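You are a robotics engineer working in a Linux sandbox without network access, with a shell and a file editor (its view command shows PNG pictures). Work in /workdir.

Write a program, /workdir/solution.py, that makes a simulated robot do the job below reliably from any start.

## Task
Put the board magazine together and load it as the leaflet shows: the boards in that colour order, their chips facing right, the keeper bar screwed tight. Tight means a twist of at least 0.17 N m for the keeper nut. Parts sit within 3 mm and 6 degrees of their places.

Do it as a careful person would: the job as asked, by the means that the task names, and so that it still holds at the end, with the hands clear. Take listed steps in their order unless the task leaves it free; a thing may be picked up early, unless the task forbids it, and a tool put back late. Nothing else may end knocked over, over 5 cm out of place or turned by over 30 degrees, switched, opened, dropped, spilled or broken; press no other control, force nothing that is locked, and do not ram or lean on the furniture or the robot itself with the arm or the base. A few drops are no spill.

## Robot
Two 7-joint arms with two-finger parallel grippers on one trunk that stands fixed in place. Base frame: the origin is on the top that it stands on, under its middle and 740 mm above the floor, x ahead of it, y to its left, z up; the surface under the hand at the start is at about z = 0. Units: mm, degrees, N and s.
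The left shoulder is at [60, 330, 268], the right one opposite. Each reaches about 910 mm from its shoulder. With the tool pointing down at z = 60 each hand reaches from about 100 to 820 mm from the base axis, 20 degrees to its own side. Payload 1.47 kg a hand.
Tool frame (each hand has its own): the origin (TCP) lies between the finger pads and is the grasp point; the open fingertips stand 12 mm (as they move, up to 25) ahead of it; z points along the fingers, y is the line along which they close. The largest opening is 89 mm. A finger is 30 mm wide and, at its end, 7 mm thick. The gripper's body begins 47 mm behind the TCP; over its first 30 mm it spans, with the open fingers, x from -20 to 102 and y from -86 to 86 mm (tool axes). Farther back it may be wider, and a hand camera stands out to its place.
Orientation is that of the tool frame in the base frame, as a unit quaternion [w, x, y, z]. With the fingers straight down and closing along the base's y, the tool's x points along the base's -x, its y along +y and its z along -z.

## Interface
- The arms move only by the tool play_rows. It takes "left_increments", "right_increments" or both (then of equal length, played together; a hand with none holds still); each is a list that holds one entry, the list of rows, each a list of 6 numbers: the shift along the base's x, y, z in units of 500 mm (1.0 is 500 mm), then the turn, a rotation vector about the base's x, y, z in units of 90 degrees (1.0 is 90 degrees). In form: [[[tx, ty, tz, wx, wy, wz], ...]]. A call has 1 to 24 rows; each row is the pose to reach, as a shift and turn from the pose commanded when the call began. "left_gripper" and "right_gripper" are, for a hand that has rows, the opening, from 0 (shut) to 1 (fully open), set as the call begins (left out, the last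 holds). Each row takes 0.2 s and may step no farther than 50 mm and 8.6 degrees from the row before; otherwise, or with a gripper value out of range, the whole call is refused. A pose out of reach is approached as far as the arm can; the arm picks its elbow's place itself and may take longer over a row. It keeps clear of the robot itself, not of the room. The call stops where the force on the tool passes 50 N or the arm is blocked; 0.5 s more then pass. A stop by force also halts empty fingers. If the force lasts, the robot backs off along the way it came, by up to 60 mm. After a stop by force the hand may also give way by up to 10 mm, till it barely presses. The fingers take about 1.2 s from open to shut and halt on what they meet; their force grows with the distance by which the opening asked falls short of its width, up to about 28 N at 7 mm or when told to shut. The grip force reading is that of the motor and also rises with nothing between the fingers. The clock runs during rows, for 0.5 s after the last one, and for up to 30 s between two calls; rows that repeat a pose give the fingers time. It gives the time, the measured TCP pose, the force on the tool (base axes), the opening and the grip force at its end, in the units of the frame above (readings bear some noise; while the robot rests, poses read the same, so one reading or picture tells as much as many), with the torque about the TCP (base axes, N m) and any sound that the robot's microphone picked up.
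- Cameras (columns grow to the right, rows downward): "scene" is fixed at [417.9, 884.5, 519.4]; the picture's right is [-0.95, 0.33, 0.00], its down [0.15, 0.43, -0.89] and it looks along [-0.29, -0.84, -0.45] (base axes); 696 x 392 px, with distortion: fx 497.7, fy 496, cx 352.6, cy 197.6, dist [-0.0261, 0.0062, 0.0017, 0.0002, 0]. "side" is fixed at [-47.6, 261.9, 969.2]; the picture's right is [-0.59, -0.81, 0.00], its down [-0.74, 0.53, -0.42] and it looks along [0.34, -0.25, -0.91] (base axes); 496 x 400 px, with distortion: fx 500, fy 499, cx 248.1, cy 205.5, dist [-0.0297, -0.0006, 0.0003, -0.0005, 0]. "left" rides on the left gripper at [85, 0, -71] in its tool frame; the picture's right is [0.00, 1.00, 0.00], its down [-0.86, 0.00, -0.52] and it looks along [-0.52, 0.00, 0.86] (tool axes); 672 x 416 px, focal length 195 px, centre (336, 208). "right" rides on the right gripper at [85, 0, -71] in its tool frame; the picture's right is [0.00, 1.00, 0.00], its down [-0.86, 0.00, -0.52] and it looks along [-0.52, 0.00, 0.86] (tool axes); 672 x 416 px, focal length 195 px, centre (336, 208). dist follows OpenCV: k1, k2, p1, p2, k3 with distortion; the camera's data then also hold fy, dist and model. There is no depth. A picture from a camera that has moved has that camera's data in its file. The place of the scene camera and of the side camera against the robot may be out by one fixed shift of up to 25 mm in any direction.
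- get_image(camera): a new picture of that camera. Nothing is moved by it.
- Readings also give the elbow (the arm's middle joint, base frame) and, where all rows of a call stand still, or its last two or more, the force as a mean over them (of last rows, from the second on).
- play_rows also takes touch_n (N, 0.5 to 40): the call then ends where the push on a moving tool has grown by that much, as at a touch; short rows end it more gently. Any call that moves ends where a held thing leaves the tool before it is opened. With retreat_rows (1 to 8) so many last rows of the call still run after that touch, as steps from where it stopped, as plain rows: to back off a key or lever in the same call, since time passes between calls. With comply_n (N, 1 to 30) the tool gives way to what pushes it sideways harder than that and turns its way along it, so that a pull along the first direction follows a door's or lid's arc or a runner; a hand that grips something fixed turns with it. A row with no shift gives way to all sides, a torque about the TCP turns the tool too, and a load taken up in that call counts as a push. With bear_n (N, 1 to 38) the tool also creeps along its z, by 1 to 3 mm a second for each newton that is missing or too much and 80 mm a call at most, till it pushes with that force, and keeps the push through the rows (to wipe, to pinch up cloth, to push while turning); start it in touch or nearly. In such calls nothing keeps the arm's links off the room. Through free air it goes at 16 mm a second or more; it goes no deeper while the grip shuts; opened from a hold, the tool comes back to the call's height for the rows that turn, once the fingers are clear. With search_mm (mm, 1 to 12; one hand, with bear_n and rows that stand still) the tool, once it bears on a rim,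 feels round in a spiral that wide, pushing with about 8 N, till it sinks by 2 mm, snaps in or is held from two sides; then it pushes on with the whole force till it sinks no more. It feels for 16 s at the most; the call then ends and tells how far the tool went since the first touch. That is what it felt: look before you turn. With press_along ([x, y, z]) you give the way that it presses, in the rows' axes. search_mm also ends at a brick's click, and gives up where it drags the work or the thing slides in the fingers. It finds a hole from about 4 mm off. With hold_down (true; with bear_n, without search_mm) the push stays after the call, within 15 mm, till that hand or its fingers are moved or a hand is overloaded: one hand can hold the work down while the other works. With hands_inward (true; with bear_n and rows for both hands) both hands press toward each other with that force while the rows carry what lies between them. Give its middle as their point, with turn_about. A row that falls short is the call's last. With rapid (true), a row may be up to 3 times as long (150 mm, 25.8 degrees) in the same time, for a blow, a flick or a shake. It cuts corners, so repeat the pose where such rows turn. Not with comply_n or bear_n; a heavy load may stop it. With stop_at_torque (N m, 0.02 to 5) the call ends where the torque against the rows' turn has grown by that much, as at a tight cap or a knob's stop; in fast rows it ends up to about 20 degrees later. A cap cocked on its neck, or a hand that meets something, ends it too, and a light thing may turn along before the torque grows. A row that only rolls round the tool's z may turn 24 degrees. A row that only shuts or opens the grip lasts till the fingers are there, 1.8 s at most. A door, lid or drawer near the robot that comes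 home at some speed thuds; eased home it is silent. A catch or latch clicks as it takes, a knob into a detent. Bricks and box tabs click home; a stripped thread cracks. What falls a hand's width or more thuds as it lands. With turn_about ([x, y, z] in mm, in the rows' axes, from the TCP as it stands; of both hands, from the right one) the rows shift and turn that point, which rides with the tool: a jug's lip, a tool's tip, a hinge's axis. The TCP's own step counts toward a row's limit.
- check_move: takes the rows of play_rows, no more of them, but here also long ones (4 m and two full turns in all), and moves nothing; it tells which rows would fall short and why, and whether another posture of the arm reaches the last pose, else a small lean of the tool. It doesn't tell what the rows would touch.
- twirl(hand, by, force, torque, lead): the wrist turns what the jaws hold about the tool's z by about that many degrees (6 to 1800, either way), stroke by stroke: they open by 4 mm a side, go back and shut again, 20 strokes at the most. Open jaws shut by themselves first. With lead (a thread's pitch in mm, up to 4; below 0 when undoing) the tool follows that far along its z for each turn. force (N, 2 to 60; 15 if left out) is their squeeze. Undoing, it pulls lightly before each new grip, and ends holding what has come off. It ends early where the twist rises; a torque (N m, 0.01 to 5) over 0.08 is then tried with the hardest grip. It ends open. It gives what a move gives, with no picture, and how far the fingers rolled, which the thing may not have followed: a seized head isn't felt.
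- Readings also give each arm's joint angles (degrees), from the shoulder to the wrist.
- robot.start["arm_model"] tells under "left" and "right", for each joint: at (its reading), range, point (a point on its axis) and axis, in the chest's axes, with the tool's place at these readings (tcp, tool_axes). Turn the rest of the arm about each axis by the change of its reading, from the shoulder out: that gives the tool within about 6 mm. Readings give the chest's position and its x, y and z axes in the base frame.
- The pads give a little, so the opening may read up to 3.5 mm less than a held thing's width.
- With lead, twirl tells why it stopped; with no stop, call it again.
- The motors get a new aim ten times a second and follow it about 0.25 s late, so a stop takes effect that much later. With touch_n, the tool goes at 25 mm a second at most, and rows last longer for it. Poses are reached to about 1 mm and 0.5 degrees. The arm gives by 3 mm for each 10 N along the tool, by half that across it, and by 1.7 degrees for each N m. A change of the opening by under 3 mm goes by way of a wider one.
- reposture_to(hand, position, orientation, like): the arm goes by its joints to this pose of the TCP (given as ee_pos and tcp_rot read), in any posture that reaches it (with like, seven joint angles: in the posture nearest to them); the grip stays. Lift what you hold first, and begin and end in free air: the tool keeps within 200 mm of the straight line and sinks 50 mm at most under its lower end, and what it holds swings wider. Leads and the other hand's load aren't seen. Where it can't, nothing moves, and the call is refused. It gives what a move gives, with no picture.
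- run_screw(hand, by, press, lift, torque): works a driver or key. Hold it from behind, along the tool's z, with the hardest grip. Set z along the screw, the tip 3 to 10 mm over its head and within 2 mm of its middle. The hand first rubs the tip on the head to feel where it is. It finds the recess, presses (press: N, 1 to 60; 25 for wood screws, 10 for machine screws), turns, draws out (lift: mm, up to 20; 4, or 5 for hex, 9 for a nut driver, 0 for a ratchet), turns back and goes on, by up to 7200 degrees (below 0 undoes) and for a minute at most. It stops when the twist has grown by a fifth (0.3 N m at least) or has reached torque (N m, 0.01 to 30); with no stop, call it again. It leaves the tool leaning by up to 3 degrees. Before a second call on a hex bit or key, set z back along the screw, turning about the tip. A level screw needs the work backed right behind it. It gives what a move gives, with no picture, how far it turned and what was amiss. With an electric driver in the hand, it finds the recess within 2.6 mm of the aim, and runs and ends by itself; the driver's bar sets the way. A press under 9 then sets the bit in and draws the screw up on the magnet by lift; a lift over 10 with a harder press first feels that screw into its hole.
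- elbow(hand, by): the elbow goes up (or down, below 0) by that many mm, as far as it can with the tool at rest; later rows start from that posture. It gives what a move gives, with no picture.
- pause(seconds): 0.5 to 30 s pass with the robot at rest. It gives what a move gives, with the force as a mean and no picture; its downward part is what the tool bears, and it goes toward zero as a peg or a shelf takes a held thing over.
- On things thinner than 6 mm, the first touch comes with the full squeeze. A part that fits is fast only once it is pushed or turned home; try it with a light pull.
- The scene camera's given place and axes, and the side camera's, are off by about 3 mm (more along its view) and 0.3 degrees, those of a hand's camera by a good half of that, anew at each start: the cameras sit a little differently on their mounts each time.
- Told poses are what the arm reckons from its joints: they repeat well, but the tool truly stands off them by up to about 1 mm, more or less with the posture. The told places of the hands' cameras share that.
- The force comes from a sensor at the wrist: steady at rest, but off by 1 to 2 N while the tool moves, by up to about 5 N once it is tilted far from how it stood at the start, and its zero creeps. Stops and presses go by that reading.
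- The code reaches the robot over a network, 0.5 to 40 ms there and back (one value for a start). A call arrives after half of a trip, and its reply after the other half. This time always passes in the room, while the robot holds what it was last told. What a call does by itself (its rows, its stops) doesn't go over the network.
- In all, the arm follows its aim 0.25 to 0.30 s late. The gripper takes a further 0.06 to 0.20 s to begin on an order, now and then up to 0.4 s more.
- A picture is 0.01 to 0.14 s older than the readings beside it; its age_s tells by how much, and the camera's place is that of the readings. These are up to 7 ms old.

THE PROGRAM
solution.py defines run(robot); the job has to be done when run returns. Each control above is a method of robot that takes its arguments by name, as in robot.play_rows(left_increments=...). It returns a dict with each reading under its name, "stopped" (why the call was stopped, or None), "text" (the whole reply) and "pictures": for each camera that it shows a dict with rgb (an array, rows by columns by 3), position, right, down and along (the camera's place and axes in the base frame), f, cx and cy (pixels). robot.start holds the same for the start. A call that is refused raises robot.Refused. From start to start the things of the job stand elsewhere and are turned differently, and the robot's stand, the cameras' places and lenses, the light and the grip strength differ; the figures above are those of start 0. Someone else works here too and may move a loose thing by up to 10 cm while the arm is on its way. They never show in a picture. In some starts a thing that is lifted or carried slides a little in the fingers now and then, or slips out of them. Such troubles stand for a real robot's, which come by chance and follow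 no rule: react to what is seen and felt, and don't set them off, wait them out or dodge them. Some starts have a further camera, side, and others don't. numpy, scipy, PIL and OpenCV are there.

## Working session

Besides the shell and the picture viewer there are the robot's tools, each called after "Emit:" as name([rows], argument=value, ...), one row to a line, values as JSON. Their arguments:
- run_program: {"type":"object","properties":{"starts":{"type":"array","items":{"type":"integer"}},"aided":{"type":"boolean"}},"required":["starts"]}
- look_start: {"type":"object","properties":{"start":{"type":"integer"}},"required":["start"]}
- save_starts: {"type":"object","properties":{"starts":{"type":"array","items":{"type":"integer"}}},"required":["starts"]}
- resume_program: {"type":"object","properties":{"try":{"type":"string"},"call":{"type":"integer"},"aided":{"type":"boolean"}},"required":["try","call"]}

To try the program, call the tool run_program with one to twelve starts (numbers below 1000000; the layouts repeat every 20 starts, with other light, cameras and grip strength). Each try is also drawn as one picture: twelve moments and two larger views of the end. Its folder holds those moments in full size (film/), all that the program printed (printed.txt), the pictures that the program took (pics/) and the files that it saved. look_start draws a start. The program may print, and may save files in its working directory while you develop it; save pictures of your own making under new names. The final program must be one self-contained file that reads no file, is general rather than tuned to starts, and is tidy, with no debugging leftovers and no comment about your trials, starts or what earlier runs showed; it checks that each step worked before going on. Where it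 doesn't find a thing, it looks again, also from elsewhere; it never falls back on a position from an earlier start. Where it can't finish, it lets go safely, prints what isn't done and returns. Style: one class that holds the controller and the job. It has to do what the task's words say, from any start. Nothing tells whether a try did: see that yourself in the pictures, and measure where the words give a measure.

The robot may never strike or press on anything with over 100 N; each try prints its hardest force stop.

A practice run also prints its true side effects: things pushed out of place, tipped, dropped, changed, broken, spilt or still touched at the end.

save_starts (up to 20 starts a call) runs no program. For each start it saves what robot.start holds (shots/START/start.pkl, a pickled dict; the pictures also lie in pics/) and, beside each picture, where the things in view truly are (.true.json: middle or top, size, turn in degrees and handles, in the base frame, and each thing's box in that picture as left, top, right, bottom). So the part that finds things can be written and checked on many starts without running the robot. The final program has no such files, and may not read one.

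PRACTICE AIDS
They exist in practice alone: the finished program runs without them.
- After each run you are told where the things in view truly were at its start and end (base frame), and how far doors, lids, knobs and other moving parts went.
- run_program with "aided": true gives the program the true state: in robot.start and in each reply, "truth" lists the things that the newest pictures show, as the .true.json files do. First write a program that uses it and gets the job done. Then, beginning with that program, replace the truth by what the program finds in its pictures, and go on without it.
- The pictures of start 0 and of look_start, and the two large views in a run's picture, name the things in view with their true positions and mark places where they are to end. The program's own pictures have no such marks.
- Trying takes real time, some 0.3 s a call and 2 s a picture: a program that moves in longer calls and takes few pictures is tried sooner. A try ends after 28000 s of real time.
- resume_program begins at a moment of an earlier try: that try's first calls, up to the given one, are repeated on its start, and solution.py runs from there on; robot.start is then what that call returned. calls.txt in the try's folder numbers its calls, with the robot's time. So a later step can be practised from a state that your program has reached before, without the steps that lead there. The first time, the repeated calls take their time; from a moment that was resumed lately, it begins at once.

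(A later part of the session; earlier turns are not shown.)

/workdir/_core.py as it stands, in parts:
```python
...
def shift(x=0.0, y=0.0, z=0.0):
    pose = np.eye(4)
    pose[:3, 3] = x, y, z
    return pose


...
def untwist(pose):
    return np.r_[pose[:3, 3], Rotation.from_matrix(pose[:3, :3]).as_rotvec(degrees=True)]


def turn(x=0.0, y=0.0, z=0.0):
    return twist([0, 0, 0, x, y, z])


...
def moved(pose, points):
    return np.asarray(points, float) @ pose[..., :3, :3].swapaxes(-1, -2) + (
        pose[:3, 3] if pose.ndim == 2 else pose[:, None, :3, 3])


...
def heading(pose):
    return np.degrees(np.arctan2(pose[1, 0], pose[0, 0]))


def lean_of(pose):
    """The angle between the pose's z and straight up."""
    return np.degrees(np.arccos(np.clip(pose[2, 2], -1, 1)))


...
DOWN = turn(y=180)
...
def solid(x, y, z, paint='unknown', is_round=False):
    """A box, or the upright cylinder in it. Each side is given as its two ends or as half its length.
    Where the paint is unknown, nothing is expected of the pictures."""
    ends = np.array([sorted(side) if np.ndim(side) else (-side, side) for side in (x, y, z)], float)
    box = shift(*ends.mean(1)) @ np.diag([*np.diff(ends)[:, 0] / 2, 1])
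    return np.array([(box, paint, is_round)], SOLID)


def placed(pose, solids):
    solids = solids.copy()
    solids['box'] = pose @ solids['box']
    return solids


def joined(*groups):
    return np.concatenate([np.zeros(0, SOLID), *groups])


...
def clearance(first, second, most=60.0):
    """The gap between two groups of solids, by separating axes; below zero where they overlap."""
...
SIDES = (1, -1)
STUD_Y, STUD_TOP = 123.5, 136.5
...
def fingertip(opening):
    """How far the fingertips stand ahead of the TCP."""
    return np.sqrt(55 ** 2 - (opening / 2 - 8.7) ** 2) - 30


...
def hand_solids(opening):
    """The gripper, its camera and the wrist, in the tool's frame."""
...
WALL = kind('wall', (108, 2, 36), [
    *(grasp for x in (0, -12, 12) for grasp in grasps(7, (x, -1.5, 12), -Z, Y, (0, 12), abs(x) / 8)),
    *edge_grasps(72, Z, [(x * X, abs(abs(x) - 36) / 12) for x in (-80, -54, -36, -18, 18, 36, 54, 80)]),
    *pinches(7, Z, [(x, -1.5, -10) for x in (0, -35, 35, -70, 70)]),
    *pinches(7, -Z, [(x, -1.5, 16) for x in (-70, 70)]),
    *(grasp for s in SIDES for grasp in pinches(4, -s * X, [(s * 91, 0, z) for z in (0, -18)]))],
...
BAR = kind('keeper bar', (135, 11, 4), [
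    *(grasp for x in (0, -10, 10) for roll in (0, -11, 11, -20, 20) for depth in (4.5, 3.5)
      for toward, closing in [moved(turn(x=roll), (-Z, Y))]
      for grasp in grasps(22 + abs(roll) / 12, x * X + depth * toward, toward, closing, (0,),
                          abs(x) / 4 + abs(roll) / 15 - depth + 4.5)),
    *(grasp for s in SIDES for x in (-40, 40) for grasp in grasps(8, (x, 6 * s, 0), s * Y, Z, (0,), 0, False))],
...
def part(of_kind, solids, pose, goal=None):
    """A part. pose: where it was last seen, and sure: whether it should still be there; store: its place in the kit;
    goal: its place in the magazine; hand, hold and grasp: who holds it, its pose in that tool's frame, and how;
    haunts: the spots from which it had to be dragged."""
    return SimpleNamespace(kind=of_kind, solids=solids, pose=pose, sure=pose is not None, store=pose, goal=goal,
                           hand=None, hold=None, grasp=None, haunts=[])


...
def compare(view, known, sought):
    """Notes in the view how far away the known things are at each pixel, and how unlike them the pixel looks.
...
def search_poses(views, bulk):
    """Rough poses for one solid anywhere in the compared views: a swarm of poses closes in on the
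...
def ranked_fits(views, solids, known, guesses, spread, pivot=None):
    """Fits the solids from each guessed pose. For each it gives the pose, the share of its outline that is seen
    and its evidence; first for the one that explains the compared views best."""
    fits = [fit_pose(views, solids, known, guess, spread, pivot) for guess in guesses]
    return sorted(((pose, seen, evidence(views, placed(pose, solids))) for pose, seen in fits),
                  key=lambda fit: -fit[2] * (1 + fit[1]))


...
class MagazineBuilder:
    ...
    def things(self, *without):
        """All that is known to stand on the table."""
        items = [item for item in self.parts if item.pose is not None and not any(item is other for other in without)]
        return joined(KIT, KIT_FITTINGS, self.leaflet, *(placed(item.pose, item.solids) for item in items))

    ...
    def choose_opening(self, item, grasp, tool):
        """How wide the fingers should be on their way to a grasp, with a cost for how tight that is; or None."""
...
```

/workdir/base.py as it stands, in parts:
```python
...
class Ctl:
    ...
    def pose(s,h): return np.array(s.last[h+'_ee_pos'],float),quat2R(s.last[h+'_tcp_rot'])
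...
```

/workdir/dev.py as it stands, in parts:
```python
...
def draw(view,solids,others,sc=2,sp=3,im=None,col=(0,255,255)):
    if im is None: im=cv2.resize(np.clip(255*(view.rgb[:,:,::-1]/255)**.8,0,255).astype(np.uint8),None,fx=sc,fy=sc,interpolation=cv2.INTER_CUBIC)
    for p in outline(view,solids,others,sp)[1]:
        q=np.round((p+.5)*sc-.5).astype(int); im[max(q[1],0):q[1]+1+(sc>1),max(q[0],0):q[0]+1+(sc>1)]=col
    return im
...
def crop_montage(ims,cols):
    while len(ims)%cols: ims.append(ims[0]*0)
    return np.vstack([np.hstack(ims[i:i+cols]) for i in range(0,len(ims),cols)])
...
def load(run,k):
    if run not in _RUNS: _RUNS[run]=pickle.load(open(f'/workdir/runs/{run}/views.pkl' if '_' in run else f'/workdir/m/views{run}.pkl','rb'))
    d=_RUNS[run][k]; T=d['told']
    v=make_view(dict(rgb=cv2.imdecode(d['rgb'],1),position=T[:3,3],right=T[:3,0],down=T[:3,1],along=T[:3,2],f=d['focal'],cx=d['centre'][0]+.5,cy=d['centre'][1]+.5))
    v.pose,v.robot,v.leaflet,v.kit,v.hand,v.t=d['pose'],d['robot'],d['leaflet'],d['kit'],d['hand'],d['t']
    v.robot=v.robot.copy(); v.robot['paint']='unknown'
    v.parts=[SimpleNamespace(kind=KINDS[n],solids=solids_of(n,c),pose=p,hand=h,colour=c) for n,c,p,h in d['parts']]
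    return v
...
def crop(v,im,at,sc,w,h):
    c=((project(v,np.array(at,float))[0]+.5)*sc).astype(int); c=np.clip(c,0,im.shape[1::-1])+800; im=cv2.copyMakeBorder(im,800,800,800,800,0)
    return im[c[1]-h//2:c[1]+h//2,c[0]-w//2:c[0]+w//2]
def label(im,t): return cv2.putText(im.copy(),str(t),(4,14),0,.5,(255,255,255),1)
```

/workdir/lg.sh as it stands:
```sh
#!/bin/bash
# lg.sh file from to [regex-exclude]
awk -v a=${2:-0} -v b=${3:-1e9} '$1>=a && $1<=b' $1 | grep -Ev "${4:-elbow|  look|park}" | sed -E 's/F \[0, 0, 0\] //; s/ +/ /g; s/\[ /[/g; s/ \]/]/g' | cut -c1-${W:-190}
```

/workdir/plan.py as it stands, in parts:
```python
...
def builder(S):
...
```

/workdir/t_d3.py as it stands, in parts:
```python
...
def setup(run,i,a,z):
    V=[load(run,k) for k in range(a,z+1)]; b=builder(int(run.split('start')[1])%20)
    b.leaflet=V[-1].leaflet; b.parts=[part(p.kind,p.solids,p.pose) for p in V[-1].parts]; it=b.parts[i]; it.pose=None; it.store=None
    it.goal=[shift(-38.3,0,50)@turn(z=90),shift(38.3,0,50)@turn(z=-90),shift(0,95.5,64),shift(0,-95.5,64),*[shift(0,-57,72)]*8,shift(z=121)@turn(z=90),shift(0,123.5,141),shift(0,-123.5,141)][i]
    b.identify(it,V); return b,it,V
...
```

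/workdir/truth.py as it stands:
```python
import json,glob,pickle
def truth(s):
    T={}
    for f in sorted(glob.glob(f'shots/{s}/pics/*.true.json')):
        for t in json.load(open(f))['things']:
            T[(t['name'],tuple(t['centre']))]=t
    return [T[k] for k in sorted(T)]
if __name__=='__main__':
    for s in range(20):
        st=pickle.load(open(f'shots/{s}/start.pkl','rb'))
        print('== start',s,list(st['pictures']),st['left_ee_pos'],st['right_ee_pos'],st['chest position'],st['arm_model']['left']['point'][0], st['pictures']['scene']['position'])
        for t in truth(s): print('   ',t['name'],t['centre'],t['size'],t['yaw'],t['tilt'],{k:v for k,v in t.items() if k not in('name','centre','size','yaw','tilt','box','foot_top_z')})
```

View /workdir/v/a.png

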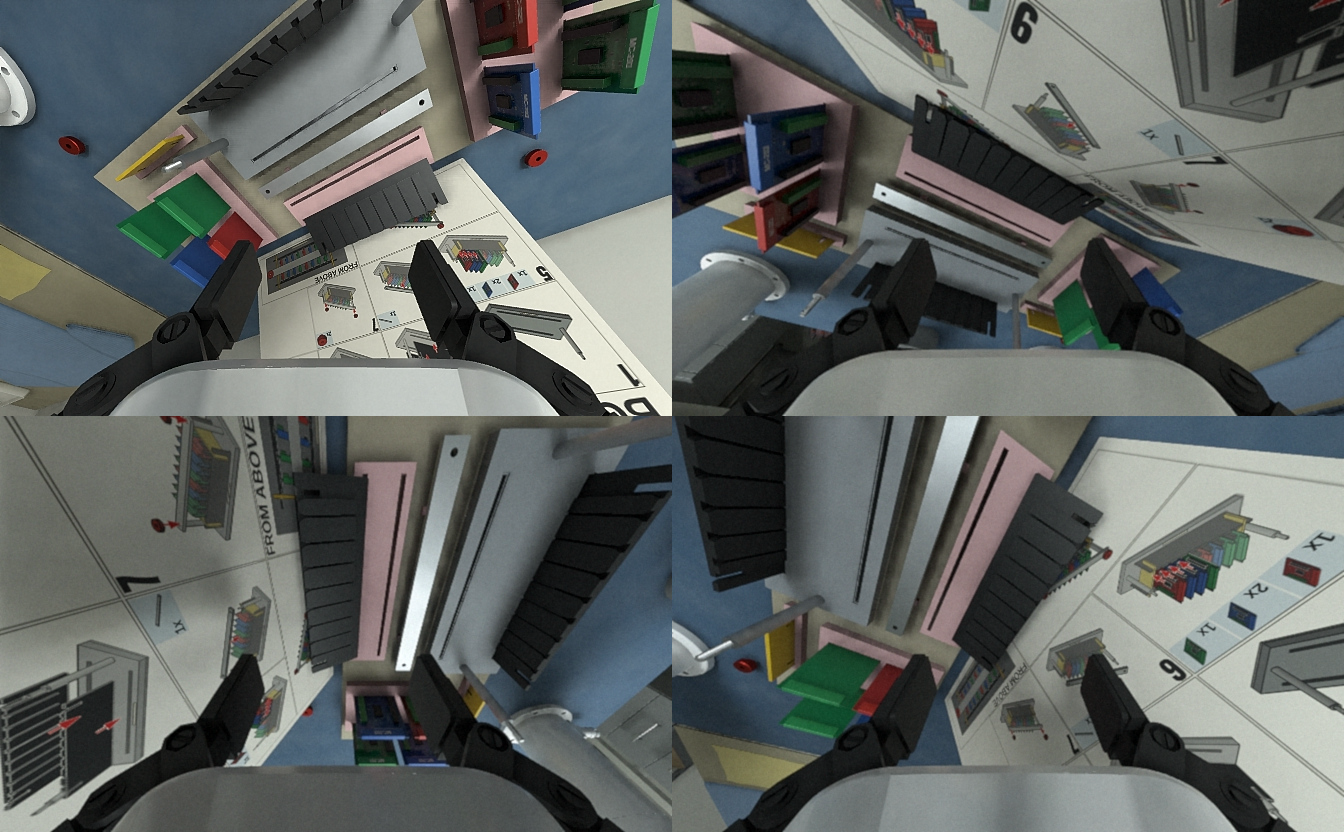

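```bash
cd /workdir; cat t_d3.py | cut -c1-220; cat plan.py | cut -c1-220; grep -E "locate gave|DRAG|take " runs/023_start146/log.txt | cut -c1-150 | sed -n 3,16p;  grep -E "locate gave|DRAG|take |DROP" runs/023_start140/log.txt | cut -c1-150 | head -12
```

```text
from dev import *
from plan import *
def setup(run,i,a,z):
    V=[load(run,k) for k in range(a,z+1)]; b=builder(int(run.split('start')[1])%20)
    b.leaflet=V[-1].leaflet; b.parts=[part(p.kind,p.solids,p.pose) for p in V[-1].parts]; it=b.parts[i]; it.pose=None; it.store=None
    it.goal=[shift(-38.3,0,50)@turn(z=90),shift(38.3,0,50)@turn(z=-90),shift(0,95.5,64),shift(0,-95.5,64),*[shift(0,-57,72)]*8,shift(z=121)@turn(z=90),shift(0,123.5,141),shift(0,-123.5,141)][i]
    b.identify(it,V); return b,it,V
if __name__=='__main__':
    ims=[]
    for c in (('017_start104',12,119,121),('017_start100',2,37,39)):
        b,it,V=setup(*c); known=b.things(it); print(it.pose)
        for v in V: ims.append(crop(v,draw(v,placed(it.pose,it.solids),known),it.pose[:3,3],2,440,400))
        P=placed(shift(z=2.5)@it.pose,it.solids); g=np.array([clearance(P,known[j:j+1],10) for j in range(len(known))])
        for j in np.argsort(g)[:4]: print(j,known['paint'][j],known['box'][j,:3,3],np.abs(known['box'][j,:3,:3]).sum(1),g[j].round(1))
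        for way,pose in slides(it,known): print(way.round(),pose[:3,3].round(),pose[2,:3].round(1),end=' | ')
        print()
    cv2.imwrite('v/a.png',crop_montage(ims,3))
from dev import *
class R:
    class Refused(Exception): pass
def builder(S):
    r=R(); r.start=dict(start(S)); b=MagazineBuilder(r)
    for h in HANDS: b.kit[h]=shift(*origin(S))
    try: b.overview=lambda h: (_ for _ in ()).throw(StopIteration); b.take_stock()
    except (StopIteration,RuntimeError): pass
    for bd in b.boards: bd.solids=board_solids('red')
    lf=[t for t in truth(S) if 'leaf' in t['name']]
    L=shift(*(lf[0]['centre'][:2]-origin(S)[:2]),4)@turn(z=lf[0]['yaw']+90)@shift(x=-96.5) if lf else shift(215,20,4)
    b.leaflet=placed(L,LEAFLET)
    return b
def show(b,it,hands=HANDS):
    out=''
    for h in hands:
        p=b.choose_grasp(it,steadied(it),[h])
        if p is None: out+=f' {h[0]}: none'.ljust(44); continue
        T=steadied(it)@p.grasp.pose; j=b.reach(h,T); s=b.choose_seat(it,h,p.grasp,inverse(p.grasp.pose),0)
        out+=f" {h[0]}: {p.cost:4.1f} op{p.opening:.0f} lean{lean_of(T@DOWN):.0f} J4 {j[3] if j is not None else 0:.0f} drop {s.drop if s else '-'} sc {s.cost if s else 0:.1f}".ljust(44)
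    return out
if __name__=='__main__':
    seen=set()
    for S in range(20):
        o=tuple(origin(S).round()[:2])
        if o in seen: continue
        seen.add(o); b=builder(S); print('layout',S,o)
        for w in b.walls: print('  wall ',show(b,w)); w.pose=w.goal
        for p,s in zip(b.plates,SIDES): p.goal=b.across_walls(s*PLATE_Y,64); print('  plate',show(b,p)); p.pose=p.goal
        for i,g in zip((6,2,7,3,4,0,5,1),(3,2,1,0,4,5,6,7)): p=b.boards[i]; p.goal=b.across_walls(GROOVES[g],72); (g in(0,)) and print('  board',show(b,p)); p.pose=p.goal
        print('  bar  ',show(b,b.bar))
  224.4    63 locate gave None [193.5   1.   37.3 -48.   48.7 -79.5]
  224.4    70 DRAG wall1 left 43.7 way [-40.   0.   0.] tool [193.5   1.   75.8] [  0.   0. -10.] [-10.   0.  -0.]
  297.7    88 locate gave None [196.1   0.6  38.5 -49.3  50.2 -78.9]
  297.7    95 DRAG wall1 left 47.3 way [-40.   0.   0.] tool [196.1   0.6  72.1] [ -0.  -0. -10.] [ 0. 10. -0.]
  494.5   184 locate gave None [193.9   0.4  37.6 -49.2  49.9 -79. ]
  494.5   191 DRAG wall1 right 47.5 way [-40.   0.   0.] tool [193.9   0.4  75.4] [  0.  -0. -10.] [-7.1  7.1 -0. ]
  565.8   217 locate gave None [194.    0.6  37.1 -49.1  49.7 -79.2]
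  565.8   224 DRAG wall1 left 51.7 way [-60.6 -35.    0. ] tool [194.    0.6  70.8] [  0.   0. -10.] [ -0. -10.  -0.]
  688.3   263 locate gave None [193.8   0.5  37.2 -49.1  49.6 -79.3]
  688.3   269 DRAG wall1 right 50.4 way [-60.6  35.    0. ] tool [193.6  43.7  75.5] [  0.  -0. -10.] [-7.1  7.1 -0. ]
  832.0   321 locate gave None [194.1   0.8  37.  -49.7  50.3 -79. ]
  832.0   327 DRAG wall1 left 57.6 way [-35.   60.6   0. ] tool [194.3 -42.4  74.1] [  0.   0. -10.] [-10.   0.  -0.]
  968.3   375 locate gave None [198.8  -7.7  19.1 -86.8 -79.7  60.2]
  968.3   380 DRAG wall1 right 67.4 way [-35.  -60.6   0. ] tool [196.8 -50.7  57.2] [  0.  -0. -10.] [-7.1  7.1 -0. ]
   79.6    16 take wall0 right cost 3.0 op 11.5 w 7 tip [ 0.  -1.5 12. ] z [ -0.5   0.  -10. ] x [ 0. 10.  0.]
  140.1    21 take wall1 right cost 1.9 op 25 w 7 tip [ 0.  -1.5 12. ] z [  0.5   0.  -10. ] x [-0. 10.  0.]
  162.2    22 DROP wall1 [163.    0.7  81.7   0.2  -0.  -90.1]
  240.5    63 locate gave None [197.5  -3.8  12.2  61.8 -64.3 -68.2]
  240.5    72 DRAG wall1 left 208.2 way [  0. 100.   0.] tool [189.2  -3.8  41.5] [ 3.4  0.  -9.4] [ -0. -10.  -0.]
  371.3   107 locate gave None [204.3   1.8  36.6 -79.4 -79.1  62.6]
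  371.3   114 DRAG wall1 right 49.3 way [-50.  -86.6   0. ] tool [196.    1.8  65.6] [ 3.4 -0.  -9.4] [ 0. 10. -0.]
  499.2   168 locate gave None [194.2   2.   36.  -49.9  49.8 -79.8]
  499.2   179 DRAG wall1 left 52.0 way [-50.  -86.6   0. ] tool [194.2   2.   73.6] [  0.   0. -10.] [-10.   0.  -0.]
  620.8   227 locate gave None [195.4   1.9  37.  -51.6  51.3 -79. ]
  620.8   232 DRAG wall1 left 53.8 way [-60.6 -35.    0. ] tool [195.4  45.1  73.7] [  0.  -0. -10.] [-7.1  7.1 -0. ]
  743.8   281 locate gave None [205.5   2.1  29.6 -76.7  74.7 -65.4]
```

```bash
cd /workdir; export OMP_NUM_THREADS=1 OPENBLAS_NUM_THREADS=1; cat > t_w.py <<'E'
from t_d3 import *
b,it,V=setup('023_start146',1,18,20); known=b.things(it); print(untwist(it.pose),lean_of(it.pose)); print(it.pose[:3,:3])
L=b.leaflet['box']; print('leaflet',L[1,:3,3],heading(L[1]))
ims=[crop(v,draw(v,joined(placed(it.pose,it.solids),b.leaflet),known[known['paint']!='paper']),it.pose[:3,3],2,660,600) for v in V[1:]]
cv2.imwrite('v/a.png',crop_montage(ims,2))
P=placed(it.pose,it.solids); g=np.array([clearance(P,known[j:j+1],10) for j in range(len(known))])
for j in np.argsort(g)[:3]: print(j,known['paint'][j],known['box'][j,:3,3],g[j].round(1))
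out=[]
for gr in WALL.grasps:
    T=it.pose@gr.pose
    if lean_of(T@DOWN)>80: continue
    H=placed(T,hand_solids(gr.width)); g=np.array([clearance(H,known[j:j+1],10) for j in range(len(known))]); j=g.argmin()
    out.append((g[j].round(1),known['paint'][j],gr.width,moved(gr.pose,(0,0,fingertip(gr.width))).round(1).tolist(),round(lean_of(T@DOWN)),b.choose_opening(it,gr,T)))
for o in sorted(out,key=lambda o:-o[0])[:12]: print(o)
E
python3 t_w.py
```

```text
[193.37   0.99  37.17 -47.83  48.54 -79.58] 62.0230019119311
[[ 0.01  0.47  0.88]
 [-1.    0.01 -0.  ]
 [-0.01 -0.88  0.47]]
leaflet [293.76 -47.81   2.  ] 0.8323390932988953
3 foam [146.   0.  14.] -2.9
15 paper [274.75 -48.08 131.6 ] -0.2
0 beige [56.  0.  4.] 9.1
(np.float64(-3.5), np.str_('foam'), 72, [-80.0, 1.5, 0.0], 28, None)
(np.float64(-3.5), np.str_('foam'), 72, [-80.0, 1.5, 0.0], 28, None)
(np.float64(-3.8), np.str_('foam'), 72, [-54.0, 1.5, 0.0], 28, None)
(np.float64(-3.8), np.str_('foam'), 72, [-54.0, 1.5, 0.0], 28, None)
(np.float64(-4.1), np.str_('foam'), 72, [-36.0, 1.5, 0.0], 28, None)
(np.float64(-4.1), np.str_('foam'), 72, [-36.0, 1.5, 0.0], 28, None)
(np.float64(-4.3), np.str_('foam'), 72, [-18.0, 1.5, 0.0], 28, None)
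(np.float64(-4.3), np.str_('foam'), 72, [-18.0, 1.5, 0.0], 28, None)
(np.float64(-4.8), np.str_('foam'), 72, [-80.0, 3.0, 0.0], 28, None)
(np.float64(-4.8), np.str_('foam'), 72, [-80.0, 3.0, 0.0], 28, None)
(np.float64(-4.8), np.str_('foam'), 72, [18.0, 1.5, 0.0], 28, None)
(np.float64(-4.8), np.str_('foam'), 72, [18.0, 1.5, 0.0], 28, None)
```

View /workdir/v/a.png

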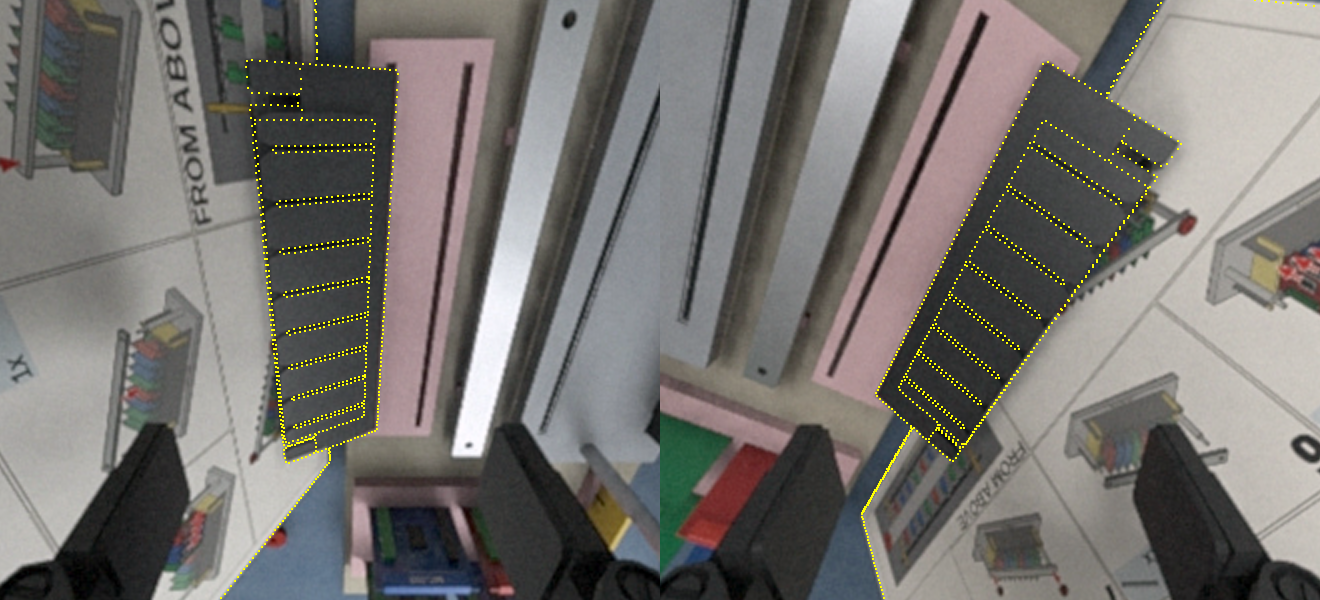

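```bash
cd /workdir; for s in 144 152 154; do echo == $s; t=$(grep "DROP bar" runs/023_start$s/log.txt | awk '{print $1}'); W=130 ./lg.sh runs/023_start$s/log.txt $t $(python3 -c "print($t+140)") "elbow|park|play_|repos|fit " | head -24; done
```

```text
== 144
 1325.3 214 DROP bar12 [25.4 0.9 169.6 -0.6 0.3 90.2]
 1326.4 214 !! travel dropped on purpose
 1326.4 214 LOCATE bar12
 1332.6 214 look 143 r True [-25. -1. 313.4] kit [235.06 119.53 0.55 -0.2 -0.01 0.15]
 1341.2 215 look 144 r True [27.5 -85.1 305.6] kit [233.85 118.36 0.05 -0.07 -0.06 0.25]
 1352.3 215 look 145 r True [-49.7 43.4 305.1] kit [232.91 119.38 0.19 -0.16 -0.07 0.23]
 1352.3 219 likeliest 3 9 [-209.3 -464.8 44.5 24.6 -2.4 91.1] lean 22 0.26 131
 1352.3 219 likeliest 3 9 [31.8 84.6 88.4 37.2 69.7 29.4] lean 78 0.27 -651
 1373.0 220 look 146 l True [-19.5 26.6 460.2] kit [235.32 117.9 0.27 -0.11 -0.09 0.04]
 1384.7 221 look 147 l True [92.2 296.5 459.6] kit [234.87 118.85 -0.17 0.02 -0.01 0.08]
 1389.4 222 look 148 l True [152.3 154.2 460.5] kit [235.38 118.77 -0.19 0.01 -0.12 0.05]
 1403.2 222 look 149 r True [-20.1 -269. 463.7] kit [231.79 119.81 0.68 0.02 -0.08 0.22]
 1414.8 223 look 150 r True [97.4 -539.9 465.4] kit [230.73 122.29 0.04 0.06 0.04 0.19]
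 1419.5 224 look 151 r True [153.5 -392. 466.] kit [230.84 120.74 -0.56 -0.05 0.14 0.26]
 1425.1 232 likeliest 6 9 [14.6 -2.4 136.9 59. -53.1 -78.8] lean 72 0.74 260
 1425.1 232 likeliest 6 9 [14.8 11. 133.9 59.1 -52.7 -79.] lean 72 0.69 -13
 1425.1 233 edges 6 0 [207] [14.5 -2.9 138.5 59.2 -52.9 -78.9] lean 72 0.73
 1439.3 233 look 152 l True [100.1 -0.8 366.9] kit [234.53 119.13 -0.31 -0.07 -0.13 0.05]
 1445.4 234 look 153 l True [17.2 -88.1 366.1] kit [235.27 118.31 0.45 -0.16 -0.1 0.1]
 1453.2 234 look 154 l True [-60.5 37. 365.9] kit [234.05 118.49 0.14 -0.02 0.02 0.04]
 1453.2 238 likeliest 3 9 [-254.3 -439.2 29.6 -69.9 2.8 13.4] lean 70 0.17 -482
 1453.2 238 likeliest 3 9 [-246.7 -445.9 23.4 -5.7 -114.5 -129.4] lean 83 0.32 -436
 1460.0 239 look 155 l True [-18.8 26.7 459.2] kit [234.27 118.4 0.24 -0.1 -0.12 0.07]
== 152
 1652.2 359 DROP bar12 [44.2 0.8 170.9 -0.1 -0.2 90.3]
 1653.4 359 !! travel dropped on purpose
 1653.4 359 LOCATE bar12
 1657.7 359 look 150 r True [130.1 1.2 301.9] kit [233.59 69.5 -0.54 -0.08 -0. 0.1]
 1664.6 359 look 151 r True [172.1 -85.7 272.6] kit [233.08 70.02 0.3 -0. -0.04 0.14]
 1674.9 360 look 152 r True [130.4 76.1 292.1] kit [233.57 70. 0.06 -0.01 0.08 0.12]
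 1674.9 364 likeliest 3 9 [61.2 5.5 6.5 42.5 42.1 82.7] lean 54 0.68 2810
 1674.9 364 likeliest 3 9 [67.2 5.6 17.9 28.8 23.9 87.5] lean 34 0.66 751
 1688.6 364 look 153 l True [-18.5 79.1 457.8] kit [235.12 68.66 0.36 -0.08 -0.15 0.11]
 1700.2 365 look 154 l True [94.9 345.7 457.1] kit [234.96 69.82 0.24 0.04 -0.05 0.1]
 1704.9 366 look 155 l True [151.3 201.1 458.4] kit [236.37 69.71 0.01 -0.03 -0.13 0.17]
 1714.1 367 look 156 r True [-20.2 -221.2 461.] kit [233.84 70.59 0.36 -0.07 -0.1 0.14]
 1725.7 367 look 157 r True [96.6 -490. 461.] kit [232.97 72.52 -0.65 -0.08 0.08 0.08]
 1730.3 368 look 158 r True [152.4 -340.1 461.5] kit [233.43 69.31 -0.72 -0.1 0. 0.07]
 1735.8 376 likeliest 6 9 [66.3 3.9 32.4 43. 43.5 82.1] lean 55 0.44 1924
 1735.8 376 likeliest 6 9 [66.4 -9.5 31.9 42.6 42.5 82.6] lean 55 0.43 1753
 1751.2 376 look 159 l True [-18.5 77.9 458.3] kit [234.85 68.74 0.46 -0.11 -0.16 0.14]
 1763.0 377 look 160 l True [95.1 343.1 458.7] kit [235.36 69.74 0.83 -0.07 -0.02 0.14]
 1767.6 378 look 161 l True [151.8 200.2 458.6] kit [235.96 69.43 -0.04 -0.05 -0.15 0.14]
 1781.3 378 look 162 r True [-20.1 -221.1 461.1] kit [234.19 70.42 0.19 -0.04 -0.15 0.09]
== 154
 1269.9 308 DROP bar12 [38.6 0.9 171. 0. 0. 89.7]
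 1270.8 308 !! travel dropped on purpose
 1270.8 308 LOCATE bar12
 1286.1 309 look 128 l True [123.4 2.5 299.5] kit [233.48 120.15 0.35 0.06 -0.02 0.25]
 1292.8 309 look 129 l True [165.5 -84.6 271.3] kit [233.86 120.71 0.35 0.04 -0.08 0.26]
 1303.1 310 look 130 l True [124.7 74.9 291.2] kit [233.56 120.55 -0.07 0.04 0.1 0.25]
 1303.1 314 likeliest 3 9 [105.9 141.3 7.7 69. 76.7 62.1] lean 96 0.0 -346
 1303.1 314 likeliest 3 9 [109.1 -97.7 19.7 68.7 -59.4 -80.] lean 82 0.0 -889
 1321.0 314 look 131 l True [-19.3 27.1 459.9] kit [233.99 119.9 0.71 -0.08 -0.11 0.28]
 1332.7 315 look 132 l True [94.1 296.2 460.5] kit [234.48 120.05 0.21 0.02 -0. 0.27]
 1337.3 316 look 133 l True [151.8 151.8 460.5] kit [233.92 120.17 0.07 0.09 -0.06 0.26]
 1351.8 317 look 134 r True [-17.9 -271.3 457.] kit [234.7 120.37 0.55 0.01 -0.1 -0.08]
 1363.6 318 look 135 r True [96.8 -537.4 457.9] kit [234.25 123.68 -0.53 -0.05 0.1 -0.08]
 1368.3 319 look 136 r True [149.7 -390.2 458.3] kit [234.34 120.33 -0.63 -0.07 0.02 -0.07]
 1373.8 323 likeliest 6 9 [-274.3 -453.2 15.9 4.2 170.9 55.8] lean 144 0.0 -65
 1373.8 323 likeliest 6 9 [-283.2 -466.1 11.5 1.2 170.7 52.1] lean 146 0.0 -81
 1386.0 323 look 137 l True [-19.1 28.9 460.7] kit [233.91 120. 0.52 -0.03 -0.11 0.28]
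 1397.3 324 look 138 l True [94.7 295.8 459.9] kit [234.22 119.76 0.31 -0.01 0. 0.27]
 1401.7 324 look 139 l True [152. 151.2 461.2] kit [234.22 120.19 -0.08 0.02 -0.06 0.26]
```

```bash
cd /workdir; export OMP_NUM_THREADS=1; cat > t_b.py <<'E'
from dev import *
ims=[]
for s,ks,at in ((144,(143,144,153),(14,0,127)),(152,(150,151,152),(68,5,17)),(154,(128,129,130),(107,16,18))):
    for k in ks:
        v=load(f'023_start{s}',k); im=cv2.resize(np.clip(v.rgb[:,:,::-1],0,255).astype(np.uint8),None,fx=1.6,fy=1.6,interpolation=cv2.INTER_CUBIC)
        ims.append(label(crop(v,im,at,1.6,480,360),f'{s} {k}'))
cv2.imwrite('v/a.png',crop_montage(ims,3))
E
python3 t_b.py
```

```text
(no output)
```

View /workdir/v/a.png

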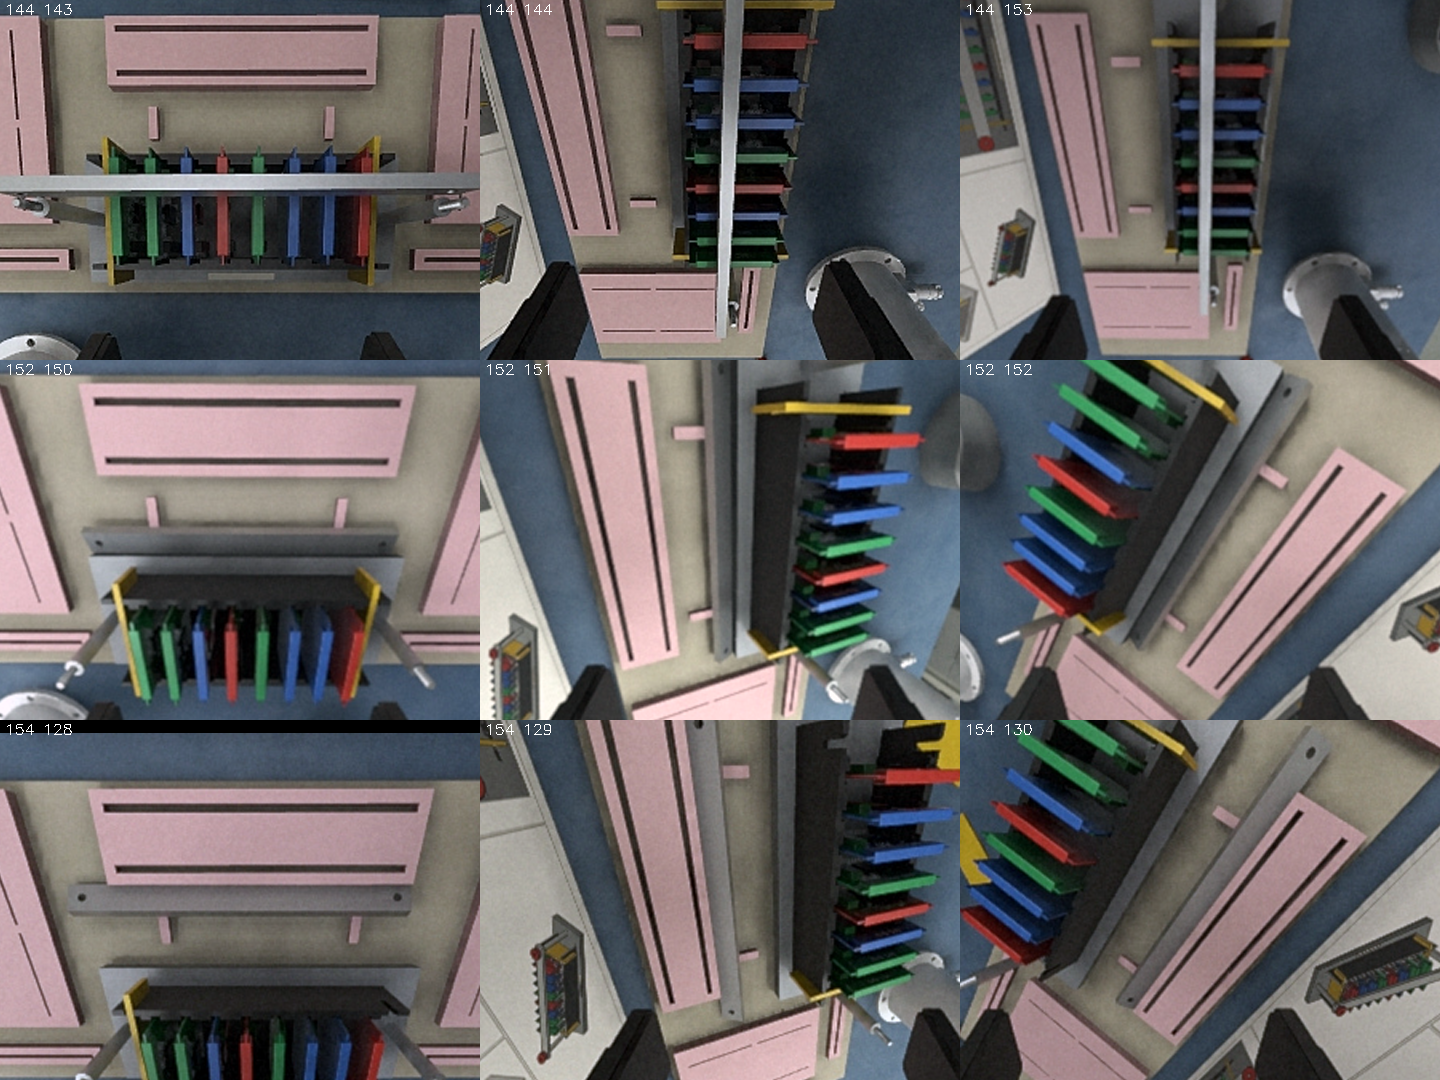

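```bash
cd /workdir; export OMP_NUM_THREADS=1 OPENBLAS_NUM_THREADS=1; grep -H -A8 "LOCATE bar" runs/022_*/log.txt runs/017_*/log.txt runs/023_*/log.txt | grep -E "LOCATE|look " | awk '/LOCATE/{split($1,a,"/"); r=a[2]; n[r]++} /look/ && n[r]<=1 {printf "%s:%s ", r, $5}' ; echo; cat > t_b2.py <<'E'
from t_d3 import *
import _core
def grey(): return joined(solid(135,11,4,'grey'),*(placed(shift(x=s*STUD_Y),solid(4.5,4.5,4.05,'black',True)) for s in SIDES))
ims=[]
for run,a,z in (('023_start144',143,145),('023_start144',146,151),('023_start152',150,152),('023_start152',153,158),('023_start154',128,130),('023_start154',131,136)):
    V=[load(run,k) for k in range(a,z+1)]; b=builder(int(run.split('start')[1])%20)
    b.leaflet=V[-1].leaflet; b.parts=[part(p.kind,p.solids,p.pose) for p in V[-1].parts]; it=b.parts[12]; it.pose=None; it.store=shift(88,0,20)@turn(z=90); it.goal=shift(z=121)@turn(z=90)
    it.solids=grey(); known=b.things(it)
    for v in V: compare(v,known,BAR)
    G=search_poses(V,it.solids[0]); print(run,a)
    for g in G: print('   guess',g[:3,3].round(),round(lean_of(g)),round(heading(g)))
    for p,s,e in ranked_fits(V,it.solids,known,G,(2.5,2.5,2.5,4,4,4)): print('  ',p[:3,3].round(1),round(lean_of(p)),round(heading(p)),round(s,2),round(e),round(clearance(placed(p,it.solids),known),1))
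    if z-a==2:
        for v in V:
            o=np.repeat(((v.odd+.4)/1.4*255)[...,None],3,2).astype(np.uint8); ims.append(crop(v,cv2.resize(o,None,fx=1.6,fy=1.6),(60,0,40),1.6,480,360))
cv2.imwrite('v/a.png',crop_montage(ims,3))
E
python3 t_b2.py
```

```text
022_start136:93 022_start136:94 022_start136:95 017_start100:124 017_start100:125 017_start101:116 017_start101:117 017_start104:119 017_start104:120 017_start104:121 023_start144:143 023_start144:144 023_start152:150 023_start152:151 023_start154:128 023_start154:129 
023_start144 143
   guess [ 18.  43. 105.] 72 85
   guess [ 14. -47. 133.] 96 -83
   guess [ 22.  71. 104.] 108 84
   guess [ -4. -25.  71.] 84 -78
   guess [ 13.  30. 108.] 92 88
   [ 10.5  19.5 127.7] 91 90 0.81 1435 -0.7
   [ 12.4 -47.1 132.6] 103 -88 0.49 1104 -0.3
   [ 21.5  44.5 108.1] 71 81 0.37 513 -20.1
   [ 18.9  68.2 113.7] 107 87 0.34 130 -15.7
   [  3.3 -21.7  70.9] 87 -85 0.25 -564 -38.3
023_start144 146
   guess [ 10.  12. 141.] 76 -89
   guess [ 10.  23. 126.] 66 -89
   guess [ 12.  -6. 137.] 77 -89
   guess [ 10. -33. 131.] 88 91
   guess [ 11. -48. 132.] 85 91
   [ 11.4   0.6 129.1] 93 -90 0.77 1728 1.4
   [ 11.4   6.8 129.3] 93 -90 0.75 1696 1.6
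   [ 11.6 -30.7 129. ] 87 90 0.68 1110 1.4
   [ 11.6 -43.8 128.8] 87 90 0.66 886 1.3
   [  7.8  25.8 129.1] 72 -90 0.61 809 -3.8
023_start152 150
   guess [62. -1. 16.] 10 89
   guess [68.  8. 24.] 85 90
   guess [68. 27. 16.] 101 -89
   guess [67. 23. 27.] 75 -87
   guess [66. 77.  1.] 123 -93
   [63.9  1.8 28.6] 2 90 0.75 2785 -4.0
   [68.   7.  26.9] 84 92 0.66 2788 -13.2
   [67.8 28.5 25.9] 97 -88 0.57 2254 -10.2
   [68.  19.2 35.4] 71 -90 0.64 2025 8.3
   [69.7 75.  -0.3] 125 -98 0.27 1008 -35.9
023_start152 153
   guess [64.  4. 21.] 28 88
   guess [65. -9. 20.] 140 87
   guess [65. 24. 14.] 27 -87
   guess [ 61. -28.   6.] 158 86
   guess [ 61. -20.  30.] 30 88
   [63.7  5.1 24.4] 31 90 0.67 2109 -3.8
   [65.3  4.5 21.5] 132 90 0.68 2087 -1.4
   [64.  17.9 25.3] 30 -90 0.58 1729 -3.8
   [ 64.1 -24.2  24.2] 151 90 0.53 1330 -4.0
   [ 64.  -24.7  27.8] 9 90 0.48 1245 -3.6
023_start154 128
   guess [ 104. -122.    1.] 80 -93
   guess [-234. -497.   39.] 171 -103
   guess [-277. -448.   17.] 157 159
   guess [-194. -392.   58.] 99 -141
   guess [-187. -413.   71.] 100 -151
   [-195.8 -389.8   56.4] 115 -139 0.67 158 -4.7
   [-233.5 -497.9   32.6] 167 -102 0.31 91 -0.9
   [-184.3 -412.6   63.3] 96 -153 0.32 -13 -5.6
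   [-278.8 -450.3   22.8] 157 157 0.26 -331 4.6
   [ 111.3 -120.2    0. ] 77 -90 0.48 -988 -16.5
023_start154 131
   guess [-282. -463.   11.] 145 178
   guess [-272. -451.   20.] 141 -180
   guess [-267. -435.   29.] 147 167
   guess [-275.  223.   15.] 33 -179
   guess [-255. -430.   29.] 146 172
   [-266.4 -436.9   31.8] 144 171 0.27 -92 21.7
   [-282.8 -461.4   10.8] 152 -179 0.33 -99 -12.9
   [-254.  -429.8   32. ] 144 169 0.23 -108 17.5
   [-275.2  222.8   14.9] 30 -177 0.3 -104 -2.9
   [-271.4 -452.1   20.7] 147 -173 0.4 -112 -16.5
```

View /workdir/v/a.png

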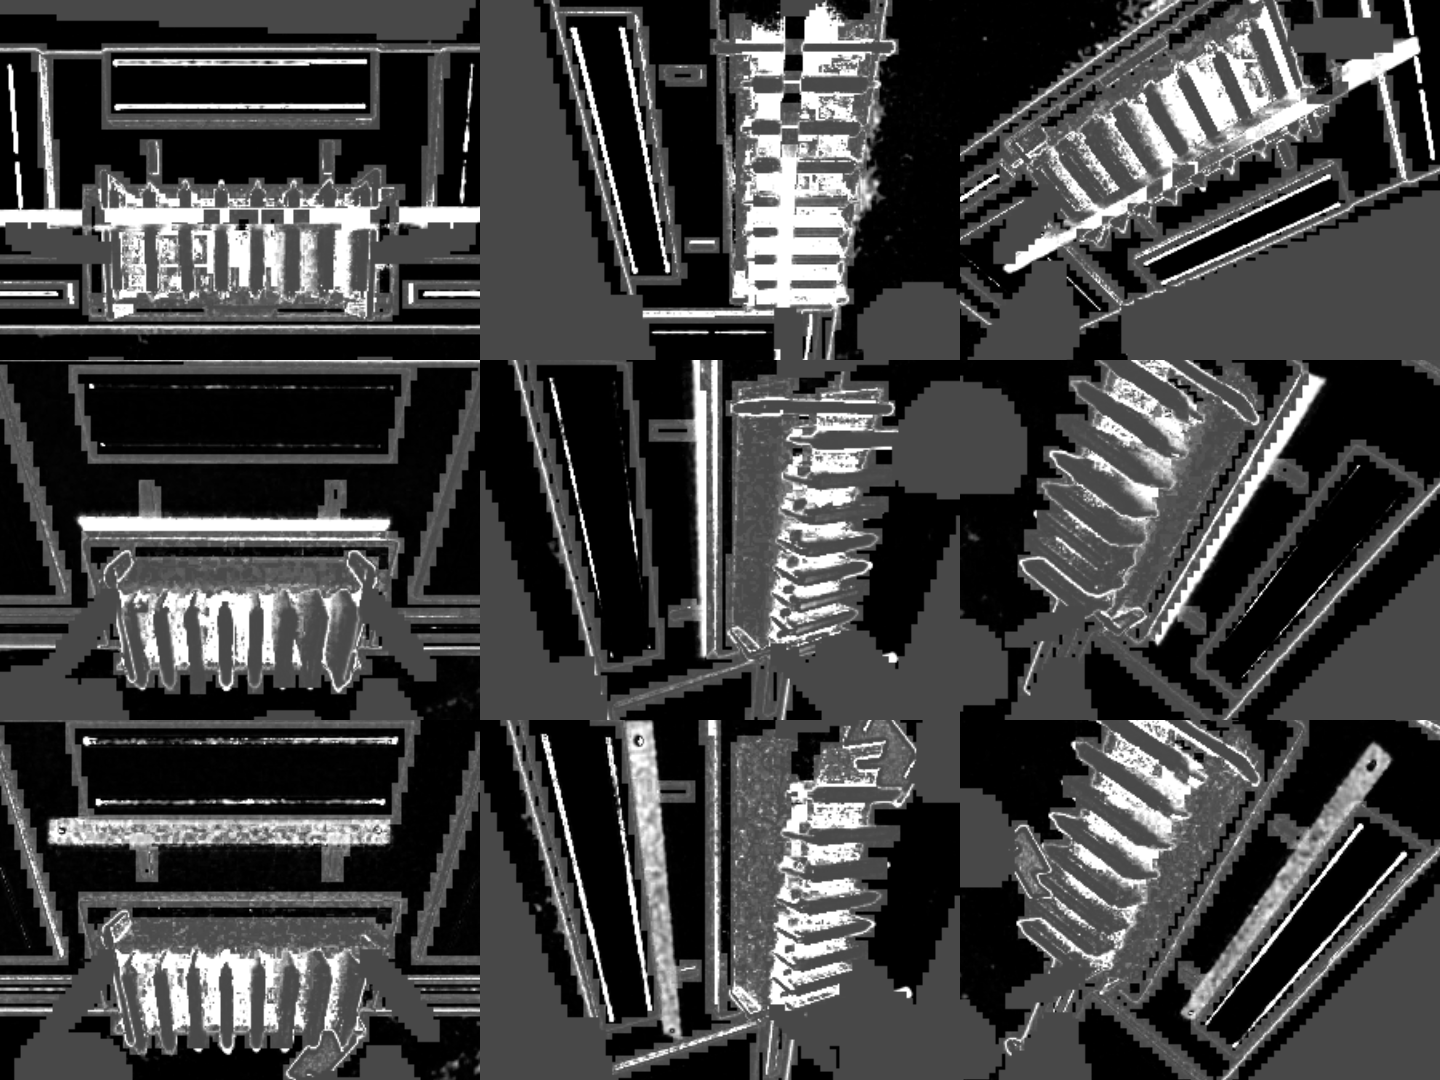

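```bash
cd /workdir; for f in runs/01[4-7]_*/log.txt runs/02[23]_*/log.txt; do awk -v f=$f '/ take /{tk=$0; n=0} /op /{last=$0} /slipped out/{split(f,a,"/"); split(tk,b," "); s=last; sub(/ F .*/,"",s); gsub(/ +/," ",s); print a[2], b[4], "took", b[1], "slip", $1, s; w=1} w&&/locate gave/{s=$0; gsub(/ +/," ",s); print "        ->", s; w=0}' $f; done | cut -c1-140
```

```text
015_start51 wall1 took 117.2 slip 143.1  139.4 18 l play_ [161.5 0.2 81. ]
        ->  168.5 32 locate gave None [ 84. -0.7 35.1 98.9 -98.7 -44.2]
016_start60 wall1 took 117.1 slip 136.8  135.5 21 r play_ [162.7 1. 80.7]
        ->  173.5 35 locate gave None [161.5 -0. 44. 2.4 -2.4 -90. ]
016_start60 board6 took 576.6 slip 596.5  592.3 69 l play_ [ 49.5 280.3 101.3]
        ->  652.9 81 locate gave None [ 25.7 247.5 27.7 89.2 -1.1 -0.8]
016_start60 nut14 took 892.3 slip 925.5  920.8 128 l play_ [-179.6 343.4 29.9]
        ->  949.6 132 locate gave None [-148.3 335.5 9.3 -19.8 0.9 -151.3]
016_start66 board5 took 538.5 slip 583.4  578.4 59 lower drop 3 hold change [ 1.7 -0.6 -6.7 -0. 0.4 -0. ]
        ->  611.1 66 locate gave None [ 0.1 -55.2 71.6 0.4 -0.1 -0.5]
016_start66 nut13 took 1149.9 slip 1193.4  1188.3 120 l play_ [-106. -328. 30.6]
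        ->  1226.1 125 locate gave None [ 5.7 -163.4 18.8 8.4 0.5 -36.1]
016_start69 plate3 took 195.2 slip 211.4  210.1 32 r play_ [ -36.1 -240.2 59.9]
        ->  247.7 37 locate gave None [ -36. -225. 30. 0. 0. 90.]
016_start74 board11 took 296.1 slip 315.4  311.2 38 r play_ [ 125.6 -279.9 102.1]
        ->  402.4 51 locate gave None [ 124.1 -182.6 22.9 -104.3 0.9 -0.5]
017_start101 plate3 took 304.4 slip 324.9  324.9 59 r play_ [ -8.8 -179.4 224.3]
        ->  389.8 69 locate gave None [ -32.7 -206.3 21.4 71. -65. -66.3]
017_start104 bar12 took 1027.5 slip 1049.4  1049.4 300 r play_ [ 29.8 0.9 188.7]
        ->  1199.4 320 locate gave None [ 66.5 3.7 9.4 -0.1 0.8 -90.2]
017_start106 board6 took 882.0 slip 926.0  926.0 124 r play_ [ 15.7 -56.4 328.6]
        ->  1011.3 138 locate gave None [138.9 45.2 23.4 -61.7 -70.5 76.9]
022_start123 board6 took 484.5 slip 504.9  504.9 56 l play_ [ 63.9 89.7 259.4]
        ->  609.2 72 locate gave None [-52.8 174. 27.8 19.9 82.1 90.5]
022_start136 bar12 took 613.7 slip 629.0  629.0 68 l play_ [92.7 -0.9 65.1]
        ->  649.9 72 locate gave None [88. 0. 20. 0. 0. 90.]
022_start138 plate3 took 209.5 slip 227.8  227.8 30 r play_ [ -27.9 -222.3 216.1]
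        ->  283.6 39 locate gave None [ -24. -245.4 21.6 72.4 63.2 63.4]
022_start139 wall0 took 58.8 slip 89.3  89.3 17 r play_ [-37.8 -1.4 126. ]
        ->  155.9 55 locate gave None [16.8 4. 32.9 69.4 69.6 69.5]
023_start142 plate2 took 459.9 slip 489.9  489.9 135 r play_ [-36.2 211.3 85.9]
        ->  529.2 140 locate gave None [-36. 225. 30. 0. 0. 90.]
023_start142 plate3 took 573.5 slip 605.7  605.7 149 l play_ [ -36.4 -239.9 85.8]
        ->  650.0 160 locate gave None [ -36.6 -227.4 34.9 -3.9 5.1 89.6]
023_start142 plate3 took 723.2 slip 775.5  775.5 176 r play_ [ 81.4 -423.2 229.2]
        ->  822.8 185 locate gave None [ 16.3 -425.8 2.4 73.8 -59.9 -61. ]
023_start146 wall1 took 123.6 slip 145.7  145.7 21 l play_ [ 94.3 -4.2 134.2]
        ->  224.4 63 locate gave None [193.5 1. 37.3 -48. 48.7 -79.5]
```

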